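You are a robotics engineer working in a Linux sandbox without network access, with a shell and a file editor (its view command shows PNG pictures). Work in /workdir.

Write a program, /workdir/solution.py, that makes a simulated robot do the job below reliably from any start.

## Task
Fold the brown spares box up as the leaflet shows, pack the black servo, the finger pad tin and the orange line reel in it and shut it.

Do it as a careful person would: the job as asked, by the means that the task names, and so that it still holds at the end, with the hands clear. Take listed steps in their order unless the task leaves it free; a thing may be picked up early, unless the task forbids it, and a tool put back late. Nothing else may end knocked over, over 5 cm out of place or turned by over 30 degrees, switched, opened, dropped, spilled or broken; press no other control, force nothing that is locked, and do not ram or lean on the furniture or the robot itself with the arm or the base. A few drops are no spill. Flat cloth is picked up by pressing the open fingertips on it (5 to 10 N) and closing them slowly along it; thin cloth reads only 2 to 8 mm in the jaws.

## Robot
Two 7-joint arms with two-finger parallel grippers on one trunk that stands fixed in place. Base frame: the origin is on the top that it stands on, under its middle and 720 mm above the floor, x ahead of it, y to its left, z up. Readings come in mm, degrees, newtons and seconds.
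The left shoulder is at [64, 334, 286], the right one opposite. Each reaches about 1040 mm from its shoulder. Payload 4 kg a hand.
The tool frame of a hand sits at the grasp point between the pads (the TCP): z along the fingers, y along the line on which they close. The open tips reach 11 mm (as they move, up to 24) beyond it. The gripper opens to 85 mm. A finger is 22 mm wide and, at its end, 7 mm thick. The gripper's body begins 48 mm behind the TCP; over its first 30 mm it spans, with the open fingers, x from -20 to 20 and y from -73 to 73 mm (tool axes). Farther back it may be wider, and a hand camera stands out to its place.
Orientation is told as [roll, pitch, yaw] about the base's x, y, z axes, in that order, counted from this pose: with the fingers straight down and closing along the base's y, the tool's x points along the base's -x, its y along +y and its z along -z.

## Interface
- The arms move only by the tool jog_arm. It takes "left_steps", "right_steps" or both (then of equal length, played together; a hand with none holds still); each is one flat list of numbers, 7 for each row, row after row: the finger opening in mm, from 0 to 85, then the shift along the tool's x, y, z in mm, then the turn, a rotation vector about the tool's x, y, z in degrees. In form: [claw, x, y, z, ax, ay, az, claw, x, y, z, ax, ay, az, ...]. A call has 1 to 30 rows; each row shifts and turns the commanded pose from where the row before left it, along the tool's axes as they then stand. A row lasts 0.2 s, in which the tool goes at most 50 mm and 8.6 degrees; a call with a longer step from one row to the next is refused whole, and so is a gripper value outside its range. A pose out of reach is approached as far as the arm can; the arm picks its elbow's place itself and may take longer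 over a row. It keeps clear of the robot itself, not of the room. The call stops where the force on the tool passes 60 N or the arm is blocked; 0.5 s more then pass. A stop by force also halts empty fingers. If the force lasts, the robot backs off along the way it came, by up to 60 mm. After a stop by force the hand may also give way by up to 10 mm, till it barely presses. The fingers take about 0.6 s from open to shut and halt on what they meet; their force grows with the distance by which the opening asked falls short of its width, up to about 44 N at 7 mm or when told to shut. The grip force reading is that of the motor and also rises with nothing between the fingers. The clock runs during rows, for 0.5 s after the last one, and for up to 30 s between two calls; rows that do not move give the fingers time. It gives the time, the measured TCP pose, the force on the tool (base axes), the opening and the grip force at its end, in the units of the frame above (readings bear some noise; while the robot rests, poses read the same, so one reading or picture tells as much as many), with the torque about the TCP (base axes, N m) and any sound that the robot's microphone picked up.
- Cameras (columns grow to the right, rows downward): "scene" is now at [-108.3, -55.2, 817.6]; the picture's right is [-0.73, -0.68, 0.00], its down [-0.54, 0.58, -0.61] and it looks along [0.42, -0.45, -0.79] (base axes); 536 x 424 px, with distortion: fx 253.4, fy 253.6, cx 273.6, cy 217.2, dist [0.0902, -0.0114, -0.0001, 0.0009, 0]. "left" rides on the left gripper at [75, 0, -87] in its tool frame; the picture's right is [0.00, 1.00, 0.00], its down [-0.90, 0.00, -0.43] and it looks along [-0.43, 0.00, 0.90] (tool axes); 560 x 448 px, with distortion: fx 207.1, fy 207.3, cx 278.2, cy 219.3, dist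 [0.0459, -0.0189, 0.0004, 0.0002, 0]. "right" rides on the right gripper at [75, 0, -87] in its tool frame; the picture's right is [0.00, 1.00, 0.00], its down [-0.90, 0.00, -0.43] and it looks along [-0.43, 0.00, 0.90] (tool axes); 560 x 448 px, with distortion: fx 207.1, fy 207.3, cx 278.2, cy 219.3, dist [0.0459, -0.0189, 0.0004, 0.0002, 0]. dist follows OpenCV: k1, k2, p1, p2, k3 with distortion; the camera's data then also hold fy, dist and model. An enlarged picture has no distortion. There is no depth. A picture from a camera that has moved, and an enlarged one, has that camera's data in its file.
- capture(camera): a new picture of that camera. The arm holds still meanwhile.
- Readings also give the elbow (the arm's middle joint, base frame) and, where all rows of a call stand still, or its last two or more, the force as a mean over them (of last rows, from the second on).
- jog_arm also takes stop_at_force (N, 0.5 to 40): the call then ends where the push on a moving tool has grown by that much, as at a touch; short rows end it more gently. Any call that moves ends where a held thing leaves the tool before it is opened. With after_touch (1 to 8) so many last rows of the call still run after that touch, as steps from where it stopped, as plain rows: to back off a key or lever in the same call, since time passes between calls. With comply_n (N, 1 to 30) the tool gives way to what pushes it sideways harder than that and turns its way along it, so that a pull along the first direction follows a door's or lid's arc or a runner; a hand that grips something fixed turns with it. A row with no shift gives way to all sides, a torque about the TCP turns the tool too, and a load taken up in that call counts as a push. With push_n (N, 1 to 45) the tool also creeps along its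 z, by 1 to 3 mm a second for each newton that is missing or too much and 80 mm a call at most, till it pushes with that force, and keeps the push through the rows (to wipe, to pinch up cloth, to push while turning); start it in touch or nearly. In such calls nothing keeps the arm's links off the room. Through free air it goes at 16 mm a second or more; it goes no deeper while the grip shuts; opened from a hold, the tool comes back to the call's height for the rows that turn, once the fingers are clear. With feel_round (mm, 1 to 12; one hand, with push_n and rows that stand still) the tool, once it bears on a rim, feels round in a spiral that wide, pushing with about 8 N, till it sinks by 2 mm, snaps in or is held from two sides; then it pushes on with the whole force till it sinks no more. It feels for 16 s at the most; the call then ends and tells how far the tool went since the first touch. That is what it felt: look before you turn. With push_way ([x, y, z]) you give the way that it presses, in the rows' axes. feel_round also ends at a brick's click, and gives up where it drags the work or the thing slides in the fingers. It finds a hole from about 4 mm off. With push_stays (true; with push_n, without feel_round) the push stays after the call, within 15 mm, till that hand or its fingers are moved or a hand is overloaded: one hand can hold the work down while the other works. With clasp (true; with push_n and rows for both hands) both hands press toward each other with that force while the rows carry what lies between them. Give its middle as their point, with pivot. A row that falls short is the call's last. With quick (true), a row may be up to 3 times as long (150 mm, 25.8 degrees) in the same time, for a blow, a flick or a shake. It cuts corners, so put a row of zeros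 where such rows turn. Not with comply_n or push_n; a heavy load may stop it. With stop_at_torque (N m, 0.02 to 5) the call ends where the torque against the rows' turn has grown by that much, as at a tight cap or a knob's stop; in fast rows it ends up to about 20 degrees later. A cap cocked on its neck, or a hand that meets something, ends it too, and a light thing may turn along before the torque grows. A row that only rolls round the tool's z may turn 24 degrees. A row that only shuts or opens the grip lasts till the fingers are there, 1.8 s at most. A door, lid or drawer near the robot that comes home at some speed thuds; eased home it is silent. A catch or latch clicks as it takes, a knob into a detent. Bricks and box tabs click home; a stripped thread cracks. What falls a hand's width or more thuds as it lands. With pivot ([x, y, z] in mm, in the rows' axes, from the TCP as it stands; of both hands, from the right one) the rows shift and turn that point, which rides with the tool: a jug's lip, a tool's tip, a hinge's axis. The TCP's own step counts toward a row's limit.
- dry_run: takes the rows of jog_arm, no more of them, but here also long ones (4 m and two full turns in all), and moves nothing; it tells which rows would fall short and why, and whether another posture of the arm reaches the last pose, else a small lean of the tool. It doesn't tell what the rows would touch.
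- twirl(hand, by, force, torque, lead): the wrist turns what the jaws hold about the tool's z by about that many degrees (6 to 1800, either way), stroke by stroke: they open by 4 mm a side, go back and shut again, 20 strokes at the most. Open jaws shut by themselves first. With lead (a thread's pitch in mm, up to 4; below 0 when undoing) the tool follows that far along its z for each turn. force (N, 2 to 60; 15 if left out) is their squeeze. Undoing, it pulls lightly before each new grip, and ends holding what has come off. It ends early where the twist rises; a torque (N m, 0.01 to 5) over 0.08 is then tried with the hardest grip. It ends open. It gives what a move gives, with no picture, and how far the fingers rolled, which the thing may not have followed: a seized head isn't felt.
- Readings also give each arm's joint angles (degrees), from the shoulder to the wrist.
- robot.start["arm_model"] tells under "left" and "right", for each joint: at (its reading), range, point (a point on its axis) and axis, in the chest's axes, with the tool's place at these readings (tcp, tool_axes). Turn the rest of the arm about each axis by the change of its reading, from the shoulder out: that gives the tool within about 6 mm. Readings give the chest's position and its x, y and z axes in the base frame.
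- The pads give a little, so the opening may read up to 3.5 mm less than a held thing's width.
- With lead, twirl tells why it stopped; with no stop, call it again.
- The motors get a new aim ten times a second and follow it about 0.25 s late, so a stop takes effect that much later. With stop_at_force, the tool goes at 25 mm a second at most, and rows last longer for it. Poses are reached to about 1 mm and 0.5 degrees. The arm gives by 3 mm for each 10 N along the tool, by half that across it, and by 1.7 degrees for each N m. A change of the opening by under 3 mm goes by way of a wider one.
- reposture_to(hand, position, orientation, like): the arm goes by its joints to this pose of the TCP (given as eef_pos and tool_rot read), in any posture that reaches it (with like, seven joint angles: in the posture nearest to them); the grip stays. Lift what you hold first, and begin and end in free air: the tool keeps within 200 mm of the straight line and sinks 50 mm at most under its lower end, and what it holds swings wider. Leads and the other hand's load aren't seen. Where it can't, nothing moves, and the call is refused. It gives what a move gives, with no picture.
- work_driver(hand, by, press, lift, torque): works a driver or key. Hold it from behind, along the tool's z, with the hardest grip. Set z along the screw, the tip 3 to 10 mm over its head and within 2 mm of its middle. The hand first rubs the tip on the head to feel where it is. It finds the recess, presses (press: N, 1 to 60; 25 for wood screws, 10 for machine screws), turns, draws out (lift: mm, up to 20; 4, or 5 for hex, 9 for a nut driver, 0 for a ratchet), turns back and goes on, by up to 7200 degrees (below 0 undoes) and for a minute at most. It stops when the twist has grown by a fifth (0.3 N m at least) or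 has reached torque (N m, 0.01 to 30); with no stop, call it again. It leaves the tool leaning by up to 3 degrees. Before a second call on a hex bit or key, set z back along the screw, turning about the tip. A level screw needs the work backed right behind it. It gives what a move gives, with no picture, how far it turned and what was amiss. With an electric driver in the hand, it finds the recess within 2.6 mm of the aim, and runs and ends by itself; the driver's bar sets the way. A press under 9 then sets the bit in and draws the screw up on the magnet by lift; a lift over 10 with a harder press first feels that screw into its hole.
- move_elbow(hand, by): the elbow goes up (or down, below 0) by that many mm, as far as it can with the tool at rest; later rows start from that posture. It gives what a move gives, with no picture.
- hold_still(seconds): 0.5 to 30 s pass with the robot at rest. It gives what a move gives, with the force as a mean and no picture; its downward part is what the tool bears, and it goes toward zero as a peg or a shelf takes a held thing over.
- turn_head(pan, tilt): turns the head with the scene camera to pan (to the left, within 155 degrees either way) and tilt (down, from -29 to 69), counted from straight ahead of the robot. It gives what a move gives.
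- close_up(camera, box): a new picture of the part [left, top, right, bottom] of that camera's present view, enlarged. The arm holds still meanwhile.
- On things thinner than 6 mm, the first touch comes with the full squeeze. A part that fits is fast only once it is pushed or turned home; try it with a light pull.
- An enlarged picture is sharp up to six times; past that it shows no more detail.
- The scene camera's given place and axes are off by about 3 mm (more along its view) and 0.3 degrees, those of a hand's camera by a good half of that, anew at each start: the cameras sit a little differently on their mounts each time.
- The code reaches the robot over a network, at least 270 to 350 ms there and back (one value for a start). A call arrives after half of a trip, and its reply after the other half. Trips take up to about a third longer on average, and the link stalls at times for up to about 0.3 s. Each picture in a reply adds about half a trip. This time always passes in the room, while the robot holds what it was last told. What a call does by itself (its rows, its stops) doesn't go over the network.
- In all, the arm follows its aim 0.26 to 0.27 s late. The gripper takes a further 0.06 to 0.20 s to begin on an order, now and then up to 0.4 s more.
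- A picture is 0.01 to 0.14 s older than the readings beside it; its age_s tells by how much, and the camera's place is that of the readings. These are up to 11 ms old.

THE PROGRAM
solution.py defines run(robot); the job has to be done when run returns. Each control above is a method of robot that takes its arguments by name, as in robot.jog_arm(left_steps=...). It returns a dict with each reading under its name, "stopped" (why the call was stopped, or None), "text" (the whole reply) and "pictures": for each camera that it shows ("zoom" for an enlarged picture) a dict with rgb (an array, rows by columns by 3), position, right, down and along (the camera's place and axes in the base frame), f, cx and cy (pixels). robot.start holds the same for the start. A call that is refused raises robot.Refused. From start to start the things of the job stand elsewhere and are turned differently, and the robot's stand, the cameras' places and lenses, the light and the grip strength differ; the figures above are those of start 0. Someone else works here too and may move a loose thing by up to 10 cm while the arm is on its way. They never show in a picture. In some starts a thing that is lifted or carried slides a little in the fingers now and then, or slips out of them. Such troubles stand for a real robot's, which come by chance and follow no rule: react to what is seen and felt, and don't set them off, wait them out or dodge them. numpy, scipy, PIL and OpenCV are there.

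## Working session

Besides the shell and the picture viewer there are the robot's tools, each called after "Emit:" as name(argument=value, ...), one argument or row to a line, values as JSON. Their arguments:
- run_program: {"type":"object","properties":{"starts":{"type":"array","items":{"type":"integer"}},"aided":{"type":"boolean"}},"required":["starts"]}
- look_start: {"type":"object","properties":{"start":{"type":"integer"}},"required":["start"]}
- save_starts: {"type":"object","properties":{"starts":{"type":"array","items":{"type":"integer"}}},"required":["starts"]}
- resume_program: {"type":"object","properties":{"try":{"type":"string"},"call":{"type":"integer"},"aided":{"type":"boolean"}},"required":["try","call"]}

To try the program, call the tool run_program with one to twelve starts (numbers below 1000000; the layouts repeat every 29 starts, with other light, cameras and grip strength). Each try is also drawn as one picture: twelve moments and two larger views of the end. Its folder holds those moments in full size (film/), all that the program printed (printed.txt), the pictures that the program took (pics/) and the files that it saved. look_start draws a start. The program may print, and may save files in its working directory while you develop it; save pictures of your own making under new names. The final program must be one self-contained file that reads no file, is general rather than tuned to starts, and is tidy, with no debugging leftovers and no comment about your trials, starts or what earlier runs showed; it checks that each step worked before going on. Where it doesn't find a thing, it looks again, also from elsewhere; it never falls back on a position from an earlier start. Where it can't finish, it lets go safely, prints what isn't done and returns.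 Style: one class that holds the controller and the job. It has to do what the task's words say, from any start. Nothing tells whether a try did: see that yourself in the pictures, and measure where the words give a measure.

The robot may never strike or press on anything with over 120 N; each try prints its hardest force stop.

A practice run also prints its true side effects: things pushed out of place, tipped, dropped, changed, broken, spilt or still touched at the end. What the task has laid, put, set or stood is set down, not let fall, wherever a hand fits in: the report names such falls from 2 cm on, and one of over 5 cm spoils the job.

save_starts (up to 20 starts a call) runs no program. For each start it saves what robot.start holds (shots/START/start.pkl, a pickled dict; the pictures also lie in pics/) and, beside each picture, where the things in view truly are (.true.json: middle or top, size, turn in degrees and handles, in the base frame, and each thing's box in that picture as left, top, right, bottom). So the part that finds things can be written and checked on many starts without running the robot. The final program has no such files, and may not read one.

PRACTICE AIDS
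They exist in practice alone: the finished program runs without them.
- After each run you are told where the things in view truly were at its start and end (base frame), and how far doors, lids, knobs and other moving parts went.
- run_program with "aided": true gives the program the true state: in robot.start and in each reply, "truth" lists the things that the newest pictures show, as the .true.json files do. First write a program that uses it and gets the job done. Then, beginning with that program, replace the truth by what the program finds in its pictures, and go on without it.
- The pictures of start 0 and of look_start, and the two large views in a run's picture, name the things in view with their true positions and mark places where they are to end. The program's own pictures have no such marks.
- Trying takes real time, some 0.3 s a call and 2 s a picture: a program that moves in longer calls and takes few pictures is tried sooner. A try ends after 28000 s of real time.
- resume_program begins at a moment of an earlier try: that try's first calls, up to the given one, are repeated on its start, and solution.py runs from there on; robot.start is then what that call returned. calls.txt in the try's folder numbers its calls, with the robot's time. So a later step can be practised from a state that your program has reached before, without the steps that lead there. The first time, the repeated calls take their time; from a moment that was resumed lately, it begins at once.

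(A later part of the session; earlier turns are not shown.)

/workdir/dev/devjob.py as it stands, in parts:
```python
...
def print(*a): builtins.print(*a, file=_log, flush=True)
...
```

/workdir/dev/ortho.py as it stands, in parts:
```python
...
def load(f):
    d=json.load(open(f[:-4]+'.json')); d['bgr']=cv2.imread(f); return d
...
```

```bash
cd /workdir; for s in 0 10 15 1 3 9 21; do echo "== $s"; awk '/STEP FW/{c++} c==1' runs/047_start$s/log.txt | head -24 | sed -e 's/ l tip\[[^]]*\]//; s/ r tip\[\([^]]*\)\]/ r[\1]/g; s/  */ /g' | cut -c1-170; done
```

```text
== 0
138 386 STEP FW 28 right at [ -12. -222.] -90 [7, -1] hold [-7. 88.] -46 [18, 4]
139 392 . down: r[ -14.4 -217.2 0.1] e[1 1 2] F[0 3 3] e[-6 -5 30] F[ 5 9 33] | 
140 394 . push: r[ -14.3 -213.4 1.6] e[ 0 -11 7] F[ -1 -19 0] e[-10 -2 30] F[ 2 13 34] | 
141 398 . pried: r[ -14.1 -197.4 37.6] e[ 1 -8 10] F[ 0 -13 7] e[-10 -2 30] F[ 3 12 36] | WT17 IW32 
142 401 . seat: r[ -14.6 -215.6 3.9] e[0 3 1] F[-1 1 -1] e[-8 -5 30] F[ 2 9 34] | WT3 IW12 | box [-1. -4.] 0.3 
143 407 . rolled: r[-14.5 -94.3 69. ] e[0 0 2] F[ 0 -2 2] e[-8 -5 30] F[ 1 6 33] | WT20 IW68 FW70 | box [-1. -4.] 0.3 
144 412 . over: r[-15.3 -55. 47.1] e[ 0 -1 4] F[ 1 -1 3] e[-8 -5 30] F[ 0 5 33] | LFE91 RFE91 IW90 FW91 | box [-1. -4.] 0.3 
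146 415 . home -70 10 4: r[-16. -59.6 17.7] e[-1 4 7] F[-1 9 14] e[-6 -9 29] F[ 2 3 31] | WT31 IW115 FW89 | box [-1. -4.] 0.3 
147 417 . home -70 9 14: r[-15.1 -62. 12.7] e[ 0 8 -1] F[-1 7 0] e[ -5 -11 28] F[ 2 -1 29] | LS86 WT36 | box [-1. -4.] 0.3 
148 419 . home -78 13 24: r[-15.1 -74.7 16.6] e[-1 10 -4] F[ 1 12 -1] e[ -4 -13 28] F[ 2 -4 29] | RS87 WT46 IW125 BW4 | box [-1. -4.] 0.3 3 
149 421 . home -86 20 26: r[-14.9 -78.9 20.8] e[ 0 15 -7] F[ 0 17 -4] e[ -4 -16 29] F[ 2 -8 27] | LS88 WT51 IW123 | box [-1. -6.] 0.3 5 
150 422 . home -88 20 9: r[-15.4 -79.6 22.1] e[0 5 0] F[-1 5 0] e[ -6 -12 29] F[-1 -4 28] | WT47 BW0 | box [-2. -7.] 0.3 
151 424 . home -90 9 9: r[-15.2 -80.9 12.4] e[0 5 2] F[0 4 3] e[ -6 -13 29] F[-1 -3 29] | WT51 | box [-2. -7.] 0.3 
152 428 . top: r[-16.9 -88. 38.7] e[0 2 0] F[0 0 1] e[ -8 -10 29] F[-1 -1 29] | LS84 LFE87 RS85 RFE85 WT26 IW71 FW43 | box [-2. -7.] 0.3 
154 433 . home -70 10 4: r[-15.7 -62.8 11.5] e[-1 1 1] F[ 1 0 -1] e[ -7 -11 29] F[-1 -4 28] | | box [-2. -7.] 0.3 
155 435 . home -73 9 14: r[-14.5 -72.6 14.2] e[0 1 1] F[-1 1 0] e[ -5 -14 28] F[ 1 -5 28] | | box [-2. -7.] 0.3 
156 437 . home -81 13 24: r[-15.5 -89.1 21.9] e[-1 0 1] F[0 0 0] e[ -4 -15 28] F[ 0 -9 27] | | box [-1. -6.] 0.3 
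157 439 . home -89 20 26: r[-15.4 -96.2 28.9] e[-1 1 0] F[1 0 1] e[ -4 -15 27] F[ 1 -7 26] | WT24 IW68 | box [-1. -6.] 0.3 
158 440 . home -105 20 9: r[ -14.3 -100.4 23.1] e[1 1 0] F[1 1 0] e[ -6 -11 29] F[ 1 -1 29] | IW72 FW37 | box [-2. -5.] 0.3 
159 442 . home -110 9 9: r[ -15.3 -105. 10.7] e[0 1 1] F[0 1 0] e[ -6 -11 29] F[ 2 -2 29] | FW32 | box [-2. -5.] 0.3 
160 446 . top: r[-17.2 -88.6 38.7] e[-1 1 1] F[0 0 0] e[-7 -9 29] F[-1 1 29] | FW41 | box [-2. -5.] 0.3 
162 450 . home -70 10 4: r[-13.6 -61.1 11.7] e[1 2 1] F[1 0 0] e[ -7 -10 29] F[-1 0 30] | | box [-2. -5.] 0.3 
163 452 . home -72 9 14: r[-14. -70.8 15.1] e[0 1 2] F[0 0 0] e[ -5 -12 28] F[ 0 -4 28] | | box [-2. -5.] 0.3 
164 454 . home -80 13 24: r[-15.1 -85.2 21.5] e[-1 2 1] F[-1 0 0] e[ -4 -14 28] F[-1 -8 26] | | box [-2. -5.] 0.3 
== 10
132 343 STEP FW 26 right at [ 0. -222.] -90 [0, -1] hold [ 5. 94.] -2 [11, 18]
133 348 . down: r[ -2.4 -218.3 -0.1] e[-2 0 3] F[-1 1 2] e[-6 -5 30] F[ 5 6 31] | 
134 350 . push: r[ -2.1 -212. -0.1] e[ -3 -10 5] F[ 0 -14 1] e[-10 -1 29] F[ 1 8 31] | 
135 354 . pried: r[ -2.1 -197.3 36.7] e[-3 -9 10] F[ 0 -12 8] e[-10 -1 29] F[ 1 9 30] | WT19 IW28 
136 357 . seat: r[ -1.2 -218.4 3.1] e[-1 -1 0] F[0 1 0] e[-9 -4 29] F[ 4 7 30] | WT5 IW10 
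137 364 . rolled: r[ 0.3 -93. 68.4] e[0 0 2] F[-1 -2 4] e[-9 -4 29] F[ 2 7 30] | WT57 FW68 IW31 
138 369 . over: r[ 0.5 -58.3 50.2] e[ 1 -5 7] F[ 0 -3 11] e[-9 -4 29] F[ 2 5 29] | RFE97 WT63 FW91 IW38 LFE97 
140 372 . home -70 10 4: r[ -0.2 -60.1 11.7] e[0 2 2] F[0 2 2] e[-7 -8 29] F[ 2 1 28] | RFE90 RS90 WT97 FW89 IW55 LFE90 LS90 
141 374 . home -72 9 14: r[ -0. -65.2 10.8] e[ 0 6 -3] F[-1 7 0] e[ -5 -10 28] F[ 1 -3 26] | IW62 
142 376 . home -80 13 24: r[ 0.8 -71.2 15.9] e[ 1 14 -5] F[ 1 20 2] e[ -4 -15 28] F[ 0 -12 24] | | box [ 0. -6.] 1.3 
 in must_move < home < roll_front < fold
143 378 . setback: a move ended early (out of reach): | WT95 IW65 | box [ 0. -11.] 1.3 
 in must_move < lift_off
144 380 . setback: a move ended early (out of reach): | RFE87 RS85 WT55 FW50 IW35 LFE87 LS85 | box [4. 6.] 1.3 
148 382 box [ 381.5 -356. 66.3] moved 11.7 err [1.9 4.7] 0.3 LBE86/71
148 PLAN [385, -346, 61]FW,RLW,LLW,LF,BW,lid cpu 134
148 382 SLIDE right 2 at [91.5 45. 50.2] z [ 0. 0. -1.]
151 415 box [ 383. -357. 66.4] moved 1.8 err [1.8 2.9] 0.4 LBE83/71 FW36/50 WT36/55
157 424 box [ 386.6 -346. 61.3] moved 2.2 err [2.8 3.4] 0.3 LBE82/71 FW36/50 WT36/55
162 434 box [ 386.6 -350.5 60.5] moved 5.0 err [-2.2 1.2] -0.5 LBE86/71 FW39/50
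== 15
170 424 STEP FW 27 right at [ 0. -222.] -90 [0, -1] hold [-7. 88.] -46 [18, 4]
171 429 . down: r[ 0.8 -219.6 -0.2] e[ 1 -1 3] F[0 0 4] e[-5 -7 30] F[ 4 6 31] | 
172 431 . push: r[ 0. -210. -0.4] e[-1 -7 5] F[ 0 -9 4] e[-9 -3 30] F[ 1 7 30] | 
173 436 . pried: r[ 0.2 -196.4 35.6] e[ -1 -10 9] F[ 1 -13 8] e[-9 -3 30] F[ 2 7 30] | IW29 WT17 
174 438 . seat: r[ 0.1 -215.5 3.7] e[0 0 1] F[0 0 1] e[-8 -6 30] F[ 0 3 29] | IW10 WT4 
175 445 . rolled: r[ 1. -93. 69.9] e[ 1 -2 4] F[-1 -2 3] e[-8 -6 30] F[ 0 4 29] | IW33 WT54 FW65 
176 450 . over: r[ 2.2 -57.2 50.3] e[ 3 -6 8] F[-1 -3 9] e[-8 -6 30] F[ 1 5 28] | IW35 WT65 LFE97 FW91 
178 454 . home -70 10 4: r[ 1.8 -59.1 12.6] e[2 1 3] F[0 2 3] e[-6 -9 29] F[ 3 0 30] | RS90 IW56 WT97 LFE90 FW89 LS90 
179 455 . home -73 9 14: r[ 1.5 -63.8 12.7] e[ 2 6 -1] F[-1 10 1] e[ -5 -12 29] F[ 3 -2 27] | IW62 
180 457 . home -81 13 24: r[ 2.3 -71.3 19.3] e[ 3 13 -2] F[-1 21 3] e[ -3 -17 28] F[ 0 -12 23] | IW65 WT95 | box [-1. -5.] 0.3 
181 459 . home -89 20 26: r[ 2.2 -79.9 25.8] e[ 3 13 -3] F[ 0 23 2] e[ -3 -18 28] F[ 0 -13 24] | IW68 WT93 | box [ -1. -10.] -0.7 
182 461 . home -93 20 9: r[ 2.2 -80.1 25.6] e[3 6 3] F[-1 13 8] e[ -5 -14 29] F[ 0 -8 24] | | box [ -1. -10.] -0.7 
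183 462 . home -93 9 9: r[ 2.6 -78.9 22. ] e[ 3 7 12] F[-1 20 24] e[ -5 -15 29] F[ 0 -8 24] | | box [ -1. -10.] -0.7 
184 466 . top: r[ 1.2 -87.6 36.5] e[ 3 -1 1] F[0 0 0] e[ -7 -12 29] F[ 0 -3 26] | RS85 IW38 WT54 LFE84 FW46 LS85 | box [ -1. -10.] -0.7 
186 471 . home -70 10 4: r[ 2.2 -61.8 11.7] e[ 2 -1 2] F[ 0 -1 0] e[ -6 -13 29] F[ 2 -4 26] | | box [ -1. -10.] -0.7 
187 473 . home -75 9 14: r[ 2.3 -73.7 14.4] e[ 3 -1 1] F[ 0 1 -1] e[ -5 -15 29] F[ 1 -7 26] | | box [ -1. -10.] -0.7 
188 475 . home -83 13 24: r[ 0.9 -88.6 23.4] e[ 2 -1 2] F[-1 1 0] e[ -3 -15 28] F[ 2 -9 25] | | box [-2. -8.] -0.7 
189 477 . home -89 20 26: r[ 0.4 -95.9 30.2] e[ 1 -1 1] F[0 1 0] e[ -3 -15 28] F[ 2 -9 24] | IW36 WT50 FW44 | box [-1. -7.] -0.7 
190 478 . home -107 20 9: r[ 1.4 -102.4 23.7] e[ 2 -1 1] F[1 0 1] e[ -6 -11 29] F[ 3 -3 27] | IW38 WT54 FW36 | box [-1. -7.] -0.7 
191 480 . home -115 9 9: r[ 1.5 -109.4 12. ] e[ 2 -1 2] F[1 1 1] e[ -6 -11 29] F[ 2 -4 27] | IW36 WT50 FW30 | box [-1. -7.] -0.7 
192 484 . top: r[ 0.3 -86.6 37.2] e[ 2 -1 2] F[0 0 0] e[-7 -8 29] F[ 1 -1 29] | FW39 | box [-1. -7.] -0.7 
194 489 . home -70 10 4: r[ 2.2 -61.8 11.9] e[ 2 -1 2] F[0 0 0] e[ -7 -10 29] F[ 2 0 29] | | box [-2. -7.] -0.7 
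195 491 . home -75 9 14: r[ 1.9 -73.1 14.6] e[2 0 1] F[ 1 0 -1] e[ -5 -12 29] F[ 2 -5 26] | | box [-2. -7.] -0.7 
196 493 . home -83 13 24: r[ 0.6 -88.4 23.7] e[ 1 -1 2] F[ 0 -1 0] e[ -4 -14 28] F[ 3 -8 25] | | box [-2. -6.] -0.7 
== 1
166 414 STEP FW 30 right at [ 0. -222.] -90 [0, -1] hold [-1. 92.] -44 [-3, 14]
167 419 . down: r[ -1.7 -218.2 -0. ] e[-1 0 2] F[1 0 3] e[-2 -9 23] F[ 2 3 35] | 
168 421 . push: r[ -1.7 -208.6 -0.3] e[-2 -8 3] F[ 0 -14 0] e[-2 -5 20] F[ 0 9 35] | 
169 425 . pried: r[ -2.2 -185.4 32.1] e[-1 -2 2] F[-1 -4 2] e[-2 -5 20] F[ 1 9 36] | IW40 WT17 FW3 
170 427 . seat: r[ -2.8 -213.9 3.9] e[-3 0 1] F[0 0 0] e[-2 -8 21] F[ 1 4 34] | IW17 WT4 FW0 
171 434 . rolled: r[ -0.8 -91.9 68.1] e[-1 -2 1] F[-1 -6 2] e[-2 -8 21] F[ 0 5 35] | RFE107 IW29 WT16 FW92 LFE104 LS83 lid-1 
172 438 . over: r[ 0.6 -50.8 48.9] e[1 0 5] F[ 1 -1 9] e[-2 -8 21] F[ 1 5 35] | RFE98 IW58 WT47 LFE96 
174 442 . home -70 10 4: r[ -1.1 -55.2 9.5] e[-1 4 0] F[1 5 0] e[ -2 -14 28] F[ 0 1 42] | RFE89 IW102 FW89 LFE89 LS86 
175 443 . home -70 9 14: r[ -1.1 -58.6 9.1] e[-2 6 -2] F[ 2 6 -2] e[ -2 -16 28] F[ 1 -3 44] | IW107 | box [-1. 1.] -0.2 1 
176 445 . home -78 13 24: r[ -1.2 -72.6 14.7] e[-3 6 -2] F[ 0 6 -2] e[ -2 -18 27] F[ 1 -6 41] | IW122 WT53 RS88 LS88 BW4 lid0 | box [-1. 1.] -0.2 4 
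177 447 . home -86 20 26: r[ -1.6 -72.3 18.1] e[-3 15 -6] F[ 1 24 -8] e[ -2 -19 27] F[ 1 -9 39] | | box [-1. 1.] -0.2 5 
178 448 . home -85 20 9: r[ -1.8 -72.6 19.2] e[-2 5 -2] F[ 0 4 -2] e[ -3 -16 29] F[ 0 -3 43] | BW6 | box [-1. 1.] -0.2 5 
179 450 . home -87 9 9: r[ -2. -74.2 6.4] e[-2 4 -2] F[0 4 0] e[ -3 -16 28] F[ 0 -4 43] | BW1 | box [-2. -0.] -0.2 1 
180 453 . top: r[ -4.7 -87. 40. ] e[0 2 0] F[-1 -1 0] e[ -2 -11 22] F[-2 -1 36] | IW68 WT28 FW41 RS85 LFE84 LS85 
182 458 . home -70 10 4: r[ -1.2 -57.7 9.4] e[-1 1 0] F[0 0 0] e[ -3 -15 28] F[ 0 -1 44] | 
183 460 . home -73 9 14: r[ -0.3 -66.4 10.6] e[-1 1 -1] F[-1 0 0] e[ -3 -18 27] F[ 1 -3 42] | 
184 461 . home -81 13 24: r[ 1.8 -79.5 16.7] e[0 2 0] F[ 1 -1 0] e[ -2 -19 26] F[ 1 -7 39] | 
185 463 . home -89 20 26: r[ 1.8 -88.1 23.7] e[ 0 2 -1] F[ 0 0 -1] e[ -2 -19 26] F[ 1 -8 39] | 
186 465 . home -101 20 9: r[ -0.5 -90.3 20.6] e[-1 3 -1] F[0 1 0] e[ -3 -16 28] F[ 1 -4 43] | 
187 466 . home -104 9 9: r[ -1.3 -93.6 8.9] e[-1 3 0] F[0 1 1] e[ -3 -16 28] F[ 1 -3 42] | FW38 
188 470 . top: r[ -5. -86.6 39.8] e[-1 2 0] F[0 0 0] e[ -2 -11 22] F[ 0 1 35] | FW40 
190 475 . home -70 10 4: r[ -1.2 -56.9 9.1] e[-1 2 -1] F[1 1 0] e[ -3 -14 27] F[-1 -1 42] | 
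191 476 . home -72 9 14: r[ -0.4 -65.2 11.2] e[-1 1 0] F[0 1 0] e[ -2 -17 27] F[-1 -4 40] | 
192 478 . home -80 13 24: r[ 0.5 -77.8 16.5] e[-1 2 0] F[-1 -1 0] e[ -2 -19 26] F[-1 -7 38] | 
== 3
159 416 STEP FW 25 right at [ -12. -222.] -90 [7, -1] hold [-7. 88.] -46 [18, 4]
160 421 . down: r[ -15.8 -219.5 0.1] e[ 0 -1 1] F[ 0 -1 2] e[ 1 -6 16] F[ 0 3 32] | 
161 423 . push: r[ -15.4 -209. 0. ] e[ 1 -7 2] F[ 0 -11 2] e[ 0 0 14] F[ 0 11 33] | 
162 427 . pried: r[ -15.5 -193.5 37. ] e[ 1 -8 5] F[ 0 -12 7] e[ 0 0 14] F[-1 11 34] | IW32 WT16 
163 430 . seat: r[ -17.7 -214.6 3.4] e[-3 0 0] F[-1 0 0] e[ 0 -3 15] F[-1 7 35] | IW12 WT3 
164 436 . rolled: r[-14.8 -92. 69.1] e[ 0 -2 2] F[ 2 -2 3] e[ 0 -3 15] F[ 0 8 34] | IW68 WT19 FW70 
165 441 . over: r[-14.7 -51.2 44.7] e[1 0 1] F[0 0 4] e[ 0 -3 15] F[ 0 7 34] | RFE91 IW95 FW91 LFE91 
167 444 . home -70 10 4: r[-15.8 -55.7 10.8] e[-1 3 1] F[-1 10 4] e[ 0 -9 19] F[ 0 0 42] | IW116 WT30 FW89 
168 446 . home -71 9 14: r[-15.7 -58.8 8.2] e[-2 5 -2] F[-1 10 1] e[ 1 -13 20] F[ 0 -4 42] | IW118 WT34 LS86 
169 448 . home -79 13 24: r[-15.6 -70.2 12.1] e[-2 6 -4] F[-1 13 1] e[ 1 -17 22] F[ 3 -8 44] | RS87 BW3 IW125 WT44 | box [-1. -0.] -0.3 3 
170 450 . home -87 20 26: r[-15.7 -74.3 16.6] e[-3 11 -6] F[ 2 27 -6] e[ 1 -18 22] F[ 1 -8 44] | BW5 IW123 WT52 LS88 | box [-1. -0.] -0.3 5 
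171 STOP jog_arm stopped in row 3 (left hand): the force on the tool passed its limit at 60 N (the readings are from after the 
 in must_move < home < roll_front < fold
171 452 . setback: a move ended early (stopped in row 3 (left hand): the force on the tool passed its limit at 60 N (the readings are from after the stop); the commanded 
176 456 box [228.7 -76. 48.7] moved 8.7 err [2.7 6.4] 0.7 LBE86/68 FW38/52 WT46/26 IW46/72
176 PLAN [327, -128, 53]FW,RLW,LLW,LF,BW [328, -141, 18]lid cpu 176
176 456 SLIDE right 6 at [ 91.5 -45. 50.2] z [ 0. 0. -1.]
 elbow right 49 -35.2 -13.6
181 499 box [231.7 -81. 48.4] moved 5.9 err [0.6 0.8] 0.4 LBE86/68 FW36/52 WT35/26 IW35/72
187 511 box [ 330.7 -129.5 52.5] moved 4.0 err [ 0.3 -0.4] -0.5 LBE86/68 FW36/51 WT34/26 IW34/72
192 522 box [ 325.2 -127. 52.9] moved 6.1 err [-0.4 5.5] -0.1 LBE86/68 FW44/51 WT58/26 IW39/72
== 9
157 398 STEP FW 28 right at [ -12. -222.] -90 [7, -1] hold [-7. 88.] -46 [18, 4]
158 402 . down: r[ -15.3 -218.9 0.3] e[0 1 1] F[ 0 -1 1] e[ 2 1 11] F[ 0 3 27] | 
159 404 . push: r[ -14.5 -209.3 0.5] e[ 0 -5 0] F[ 2 -10 1] e[ 0 5 10] F[ 0 10 28] | 
160 408 . pried: r[ -14.1 -190.6 36.9] e[ 1 -2 2] F[ 1 -7 4] e[ 0 5 10] F[ 0 10 28] | WT19 IW35 
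161 410 . seat: r[ -14.7 -213.2 4.1] e[0 2 0] F[0 0 0] e[ 0 3 10] F[ 0 5 27] | WT5 IW14 
162 417 . rolled: r[-12.9 -90.8 70.9] e[2 0 3] F[ 2 -1 2] e[ 0 3 10] F[-1 6 28] | FW71 WT27 IW56 LFE86 LS83 
163 421 . over: r[-14.3 -52.2 50.5] e[1 0 6] F[ 0 -2 8] e[ 0 3 10] F[-1 6 27] | RFE104 FW92 WT32 IW70 LFE100 
165 425 . home -70 10 4: r[-14.1 -54.2 13.8] e[1 6 4] F[-1 7 2] e[ 2 0 13] F[ 0 1 35] | RFE90 FW89 WT34 IW112 LFE90 LS85 
166 426 . home -69 9 14: r[-14.2 -57.3 11.8] e[1 7 2] F[ 1 10 0] e[ 2 -3 13] F[ 0 -3 35] | IW116 
167 428 . home -77 13 24: r[-14.2 -68.9 14.7] e[1 8 1] F[0 9 1] e[ 3 -5 14] F[ 0 -10 36] | RS87 WT44 IW124 BW3 LS87 | box [1. 0.] -0.8 3 
168 430 . home -85 20 26: r[-14.5 -73.1 18.8] e[ 1 13 -2] F[ 2 24 -7] e[ 3 -5 14] F[ 0 -11 37] | WT52 BW5 | box [1. 0.] -0.8 5 
169 432 . home -86 20 9: r[-15.3 -73.7 21.6] e[0 4 1] F[-1 3 0] e[ 2 -2 13] F[-1 -1 37] | WT49 IW122 BW0 
170 434 . home -87 9 9: r[-15.3 -76. 12.4] e[0 4 4] F[0 5 2] e[ 2 -2 13] F[ 0 -1 36] | FW91 WT53 
171 437 . top: r[-17.3 -93.3 43.6] e[1 1 2] F[1 1 0] e[ 2 1 10] F[-2 1 27] | RFE88 RS85 FW40 WT25 IW69 LFE88 
173 442 . home -70 10 4: r[-14.9 -59.2 12.1] e[0 1 2] F[0 0 0] e[ 2 -1 13] F[ 0 -1 35] | 
174 444 . home -74 9 14: r[-14.9 -68.3 11. ] e[0 1 1] F[0 0 0] e[ 3 -3 13] F[ 0 -5 34] | 
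175 446 . home -82 13 24: r[-14.9 -81.5 14.6] e[0 1 1] F[ 0 0 -1] e[ 4 -5 13] F[ -1 -11 34] | 
176 448 . home -89 20 26: r[-14.6 -89.8 22.7] e[1 1 2] F[0 0 1] e[ 4 -5 13] F[ 0 -10 34] | 
177 449 . home -102 20 9: r[-15. -93.2 22.4] e[0 1 2] F[0 0 0] e[ 3 -1 13] F[ 1 1 34] | IW67 
178 450 . home -107 9 9: r[-15.4 -99.2 10.9] e[0 0 3] F[0 3 1] e[ 3 -1 13] F[ 0 -1 35] | FW32 
179 455 . top: r[-17.1 -94.4 43.8] e[1 0 2] F[-1 1 0] e[ 1 2 10] F[ 1 4 27] | FW40 
181 459 . home -70 10 4: r[-14.4 -59.9 11.1] e[1 0 1] F[0 0 0] e[ 2 0 13] F[ 1 3 35] | 
182 461 . home -74 9 14: r[-14.7 -70.1 10.8] e[0 0 1] F[ 0 0 -1] e[ 3 -2 13] F[ 2 -4 35] | 
183 463 . home -82 13 24: r[-15.1 -83.1 15.6] e[0 0 2] F[0 0 0] e[ 4 -4 13] F[ 1 -8 37] | 
== 21
189 498 STEP FW 16 right at [ -15. -222.] 90 [0, -1] hold [-1. 92.] -44 [-3, 14]
190 503 . down: r[ -13.2 -219.6 -0.1] e[ 2 -1 2] F[0 0 2] e[-4 -6 22] F[ 3 5 35] | 
191 506 . push: r[ -12.5 -210.5 -0. ] e[ 2 -10 4] F[ 0 -12 2] e[-5 -1 19] F[ 0 9 34] | 
192 510 . pried: r[ -12.9 -196.7 35.3] e[ 2 -11 6] F[ 0 -13 7] e[-5 -1 19] F[ 0 9 34] | IW26 WT19 
193 512 . seat: r[ -12.7 -216.3 3.3] e[ 2 -1 0] F[0 0 0] e[-5 -4 20] F[-1 6 34] | IW8 WT5 
194 519 . rolled: r[-12.9 -91.9 67.3] e[2 0 1] F[-1 -1 2] e[-5 -4 20] F[ 0 7 33] | IW32 WT60 FW64 
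195 523 . over: r[-12.1 -53.1 48.7] e[ 4 -1 5] F[ 0 -1 9] e[-5 -4 20] F[ 1 4 33] | RFE97 IW38 WT64 FW91 LFE96 
197 527 . home -70 10 4: r[-13. -59.5 10.9] e[2 1 1] F[0 2 3] e[ -5 -10 26] F[ 1 2 42] | RS90 RFE90 IW57 WT97 FW89 LFE90 LS90 
198 528 . home -73 9 14: r[-13.1 -63.6 10.2] e[ 1 6 -2] F[1 9 0] e[ -5 -13 27] F[ 2 -3 41] | IW62 
199 530 . home -81 13 24: r[-12.8 -67.5 14.2] e[ 1 15 -4] F[ 0 24 -1] e[ -4 -17 26] F[ 0 -10 37] | IW66 WT94 
200 533 . home -89 20 26: r[-12.9 -79.9 20.8] e[ 1 13 -4] F[-1 18 -2] e[ -5 -19 26] F[ 0 -14 36] | IW105 WT70 BW2 | box [-0. -5.] 0.8 1 
201 534 . home -92 20 9: r[-12.7 -81.6 19.6] e[ 2 4 -2] F[-1 6 -2] e[ -5 -15 27] F[ 0 -8 40] | IW108 | box [-0. -5.] 0.8 1 
202 536 . home -94 9 9: r[-12.6 -81.5 9.7] e[3 6 1] F[0 9 4] e[ -5 -15 27] F[-1 -7 40] | BW0 | box [-0. -5.] 0.8 
203 540 . top: r[-14.4 -91.3 53.1] e[ 4 -1 13] F[-1 3 27] e[ -5 -10 21] F[ 0 -3 31] | | box [-0. -5.] 0.8 
205 544 . home -70 10 4: r[-13.7 -61.2 10. ] e[1 0 0] F[-1 -1 1] e[ -5 -13 26] F[-1 -6 40] | | box [-0. -5.] 0.8 
206 546 . home -74 9 14: r[-11.9 -70.8 11.9] e[2 0 0] F[-1 0 0] e[ -5 -17 27] F[ 1 -8 40] | | box [-0. -5.] 0.8 
207 548 . home -82 13 24: r[-11.3 -81.1 17.3] e[ 2 4 -1] F[1 5 0] e[ -5 -18 26] F[ 0 -11 36] | | box [-0. -5.] 0.8 
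208 550 . home -89 20 26: r[-12. -82.7 21.8] e[ 2 10 -3] F[ 2 15 -2] e[ -5 -19 26] F[ 1 -12 38] | BW2 | box [-0. -5.] 0.8 2 
209 551 . home -94 20 9: r[-12.2 -82.9 20.1] e[ 3 5 -1] F[ 2 10 -1] e[ -5 -14 27] F[ 1 -5 41] | | box [-0. -5.] 0.8 1 
210 553 . home -95 9 9: r[-12.1 -83.2 10.5] e[3 6 1] F[2 9 4] e[ -6 -15 27] F[ 0 -6 41] | IW103 WT78 BW0 | box [-0. -5.] 0.8 
211 557 . top: r[-15.1 -90.2 51.5] e[ 4 0 12] F[ 0 3 24] e[ -5 -10 21] F[ 1 0 33] | IW92 WT88 | box [-0. -5.] 0.8 click, click
214 560 box [ 333.7 -135.6 52.2] moved 2.2 err [1.3 5.7] -0.8 
214 560 . done front wall: | | box [-1. -6.] 0.8 
 elbow left 41 31.4 22.0
```

```bash
cd /workdir; for s in 10 3; do echo "== $s"; awk '/STEP FW/{c++} c==2' runs/047_start$s/log.txt | head -11 | sed -e 's/ l tip\[[^]]*\]//; s/ r tip\[\([^]]*\)\]/ r[\1]/g; s/  */ /g' | cut -c1-170; done; python - <<'P'
import pickle,glob,numpy as np
np.set_printoptions(precision=1,suppress=True)
f=open(glob.glob('runs/049*')[0]+'/calls.pkl','rb'); C=[]
try:
    while 1: C.append(pickle.load(f))
except EOFError: pass
for n,a,b,r in C[-3:]:
    print(n,{k:(len(v)//7 if 'steps' in k else v) for k,v in a.items()}, r['stopped'])
    for h in ('left','right'): print(h,b[h+'_eef_pos'],r[h+'_eef_pos'],r[h+'_wrist_force'])
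    print(r['text'][:300])
P
```

```text
== 10
162 434 STEP FW 26 right at [ 12. -222.] -90 [-7, -1] hold [16. 91.] 180 [3, 11]
163 440 . down: r[ 14. -217.8 0.2] e[-1 0 2] F[ 1 -1 1] e[-7 -6 30] F[ 4 9 36] | 
164 442 . push: r[ 15.1 -202.9 0.2] e[-1 -1 5] F[-2 -3 5] e[-11 -3 30] F[ 2 13 36] | 
165 447 . pried: r[ 14.9 -184.2 27.8] e[-1 1 0] F[ 0 0 -1] e[-11 -5 30] F[ 0 10 36] | | box [ 1. -4.] 0.5 
166 449 . seat: r[ 13.3 -214.8 3.7] e[-2 1 0] F[1 0 1] e[-9 -7 30] F[ 1 5 32] | | box [ 1. -4.] 0.5 
167 456 . rolled: r[ 14.1 -92.1 66.9] e[-1 0 0] F[0 0 0] e[-9 -7 30] F[ 0 4 33] | WT61 FW62 | box [ 1. -4.] 0.5 
168 461 . over: r[ 12.5 -51.9 46.1] e[-2 0 2] F[-2 -1 5] e[-9 -8 30] F[ 0 4 32] | RFE117 RS92 WT66 FW87 IW41 LFE117 LS92 | box [ 2. -5.] 0.5 
170 STOP jog_arm stopped in row 3 (right hand): the force on the tool passed its limit at 72 N (the readings are from after the
 in must_move < home < roll_front < fold
170 464 . setback: a move ended early (stopped in row 3 (right hand): the force on the tool passed its limit at 72 N (the readings are from after the stop); the commanded
175 468 box [ 388.1 -351.5 60.6] moved 1.8 err [-1.9 3. ] -0.4 LBE86/71
== 3
192 522 STEP FW 16 right at [ -15. -222.] 90 [0, -1] hold [-3. 95.] -137 [-7, 22]
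193 528 . down: r[ -12.7 -218.4 -0.1] e[3 0 2] F[0 0 3] e[-5 -5 20] F[ 1 4 38] | RFE85 RS85 IW72 WT26 FW51 LS84 LFE88 | box [ 0. -5.] 0.1 
194 530 . push: r[ -13.3 -205.4 -0.3] e[ 1 -5 3] F[ 0 -5 7] e[-5 0 17] F[-1 9 34] | | box [ 0. -5.] 0.1 
195 534 . pried: r[ -15.1 -186.1 29.4] e[ 0 -1 0] F[ 1 -1 -1] e[-5 -1 17] F[-2 9 35] | | box [ 1. -6.] 0.1 
196 536 . seat: r[ -14.2 -216.3 1.4] e[ 1 0 -2] F[ 1 -1 0] e[-5 -3 18] F[ 0 6 36] | | box [ 1. -6.] 0.1 
197 543 . rolled: r[-14.7 -91.5 64.6] e[ 0 0 -2] F[ 0 0 -1] e[-5 -3 18] F[ 0 4 34] | IW77 FW60 | box [ 1. -6.] 0.1 
198 548 . over: r[-13.7 -52.8 44.6] e[2 0 1] F[-1 -1 7] e[-5 -4 18] F[-1 5 34] | RFE89 IW85 WT29 FW83 LS92 LFE116 | box [ 1. -6.] 0.1 
199 STOP jog_arm stopped in row 5 (right hand): the force on the tool passed its limit at 61 N (the readings are from after the
 in must_move < roll_front < fold
199 550 . setback: a move ended early (stopped in row 5 (right hand): the force on the tool passed its limit at 61 N (the readings are from after the stop); the commanded
204 554 box [ 330.7 -131.5 52.3] moved 7.3 err [-1.4 -0.2] -0.7 LBE85/68 FW0/52 WT-2/25 IW-1/72
jog_arm {'right_steps': 5} None
left [443.4, -343.2, 28.4] [444.4, -343.3, 28.2] [-4.0, 1.5, 27.8]
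right [575.1, -372.8, 74.3] [566.7, -371.6, 41.6] [-4.6, 0.4, 1.3]
time: 458.1
left_eef_pos: [444.4, -343.3, 28.2]
left_tool_rot: [-6.6, 18.1, 80.2]
left_wrist_force: [-4.0, 1.5, 27.8]
left_wrist_torque: [0.08, 0.38, -0.08]
left_gripper_width: 0.0
left_grip_force: 24.4
left_joint angles: [53.4, 68.9, -12.4, 44.5, 5.4, 49.3, 39.8]
left_elbow: [299.2, 19.9, 438.8]
ri
jog_arm {'right_steps': 6, 'left_steps': 6} None
left [444.4, -343.3, 28.2] [444.4, -343.4, 28.2] [-1.3, 0.1, 27.1]
right [566.7, -371.6, 41.6] [568.7, -370.6, 27.3] [-2.9, 0.3, 3.7]
time: 460.1
left_eef_pos: [444.4, -343.4, 28.2]
left_tool_rot: [-6.8, 18.1, 80.1]
left_wrist_force: [-1.3, 0.1, 27.1]
left_wrist_torque: [0.06, 0.0, -0.04]
left_gripper_width: 0.0
left_grip_force: 25.6
left_joint angles: [53.5, 68.8, -12.3, 44.7, 5.5, 49.1, 39.6]
left_elbow: [295.9, 18.9, 438.4]
rig
jog_arm {'left_steps': 8, 'right_steps': 8} None
left [444.4, -343.4, 28.2] [439.8, -337.0, 70.7] [-1.0, -0.2, -0.5]
right [568.7, -370.6, 27.3] [567.3, -369.4, 97.8] [-0.5, 0.6, -0.3]
time: 462.6
left_eef_pos: [439.8, -337.0, 70.7]
left_tool_rot: [-5.5, 16.7, 80.4]
left_wrist_force: [-1.0, -0.2, -0.5]
left_wrist_torque: [0.0, -0.02, -0.01]
left_gripper_width: 0.0
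left_grip_force: 24.5
left_joint angles: [53.6, 65.9, -12.5, 42.4, 5.3, 56.1, 39.3]
left_elbow: [290.5, 25.5, 457.0]
r
```

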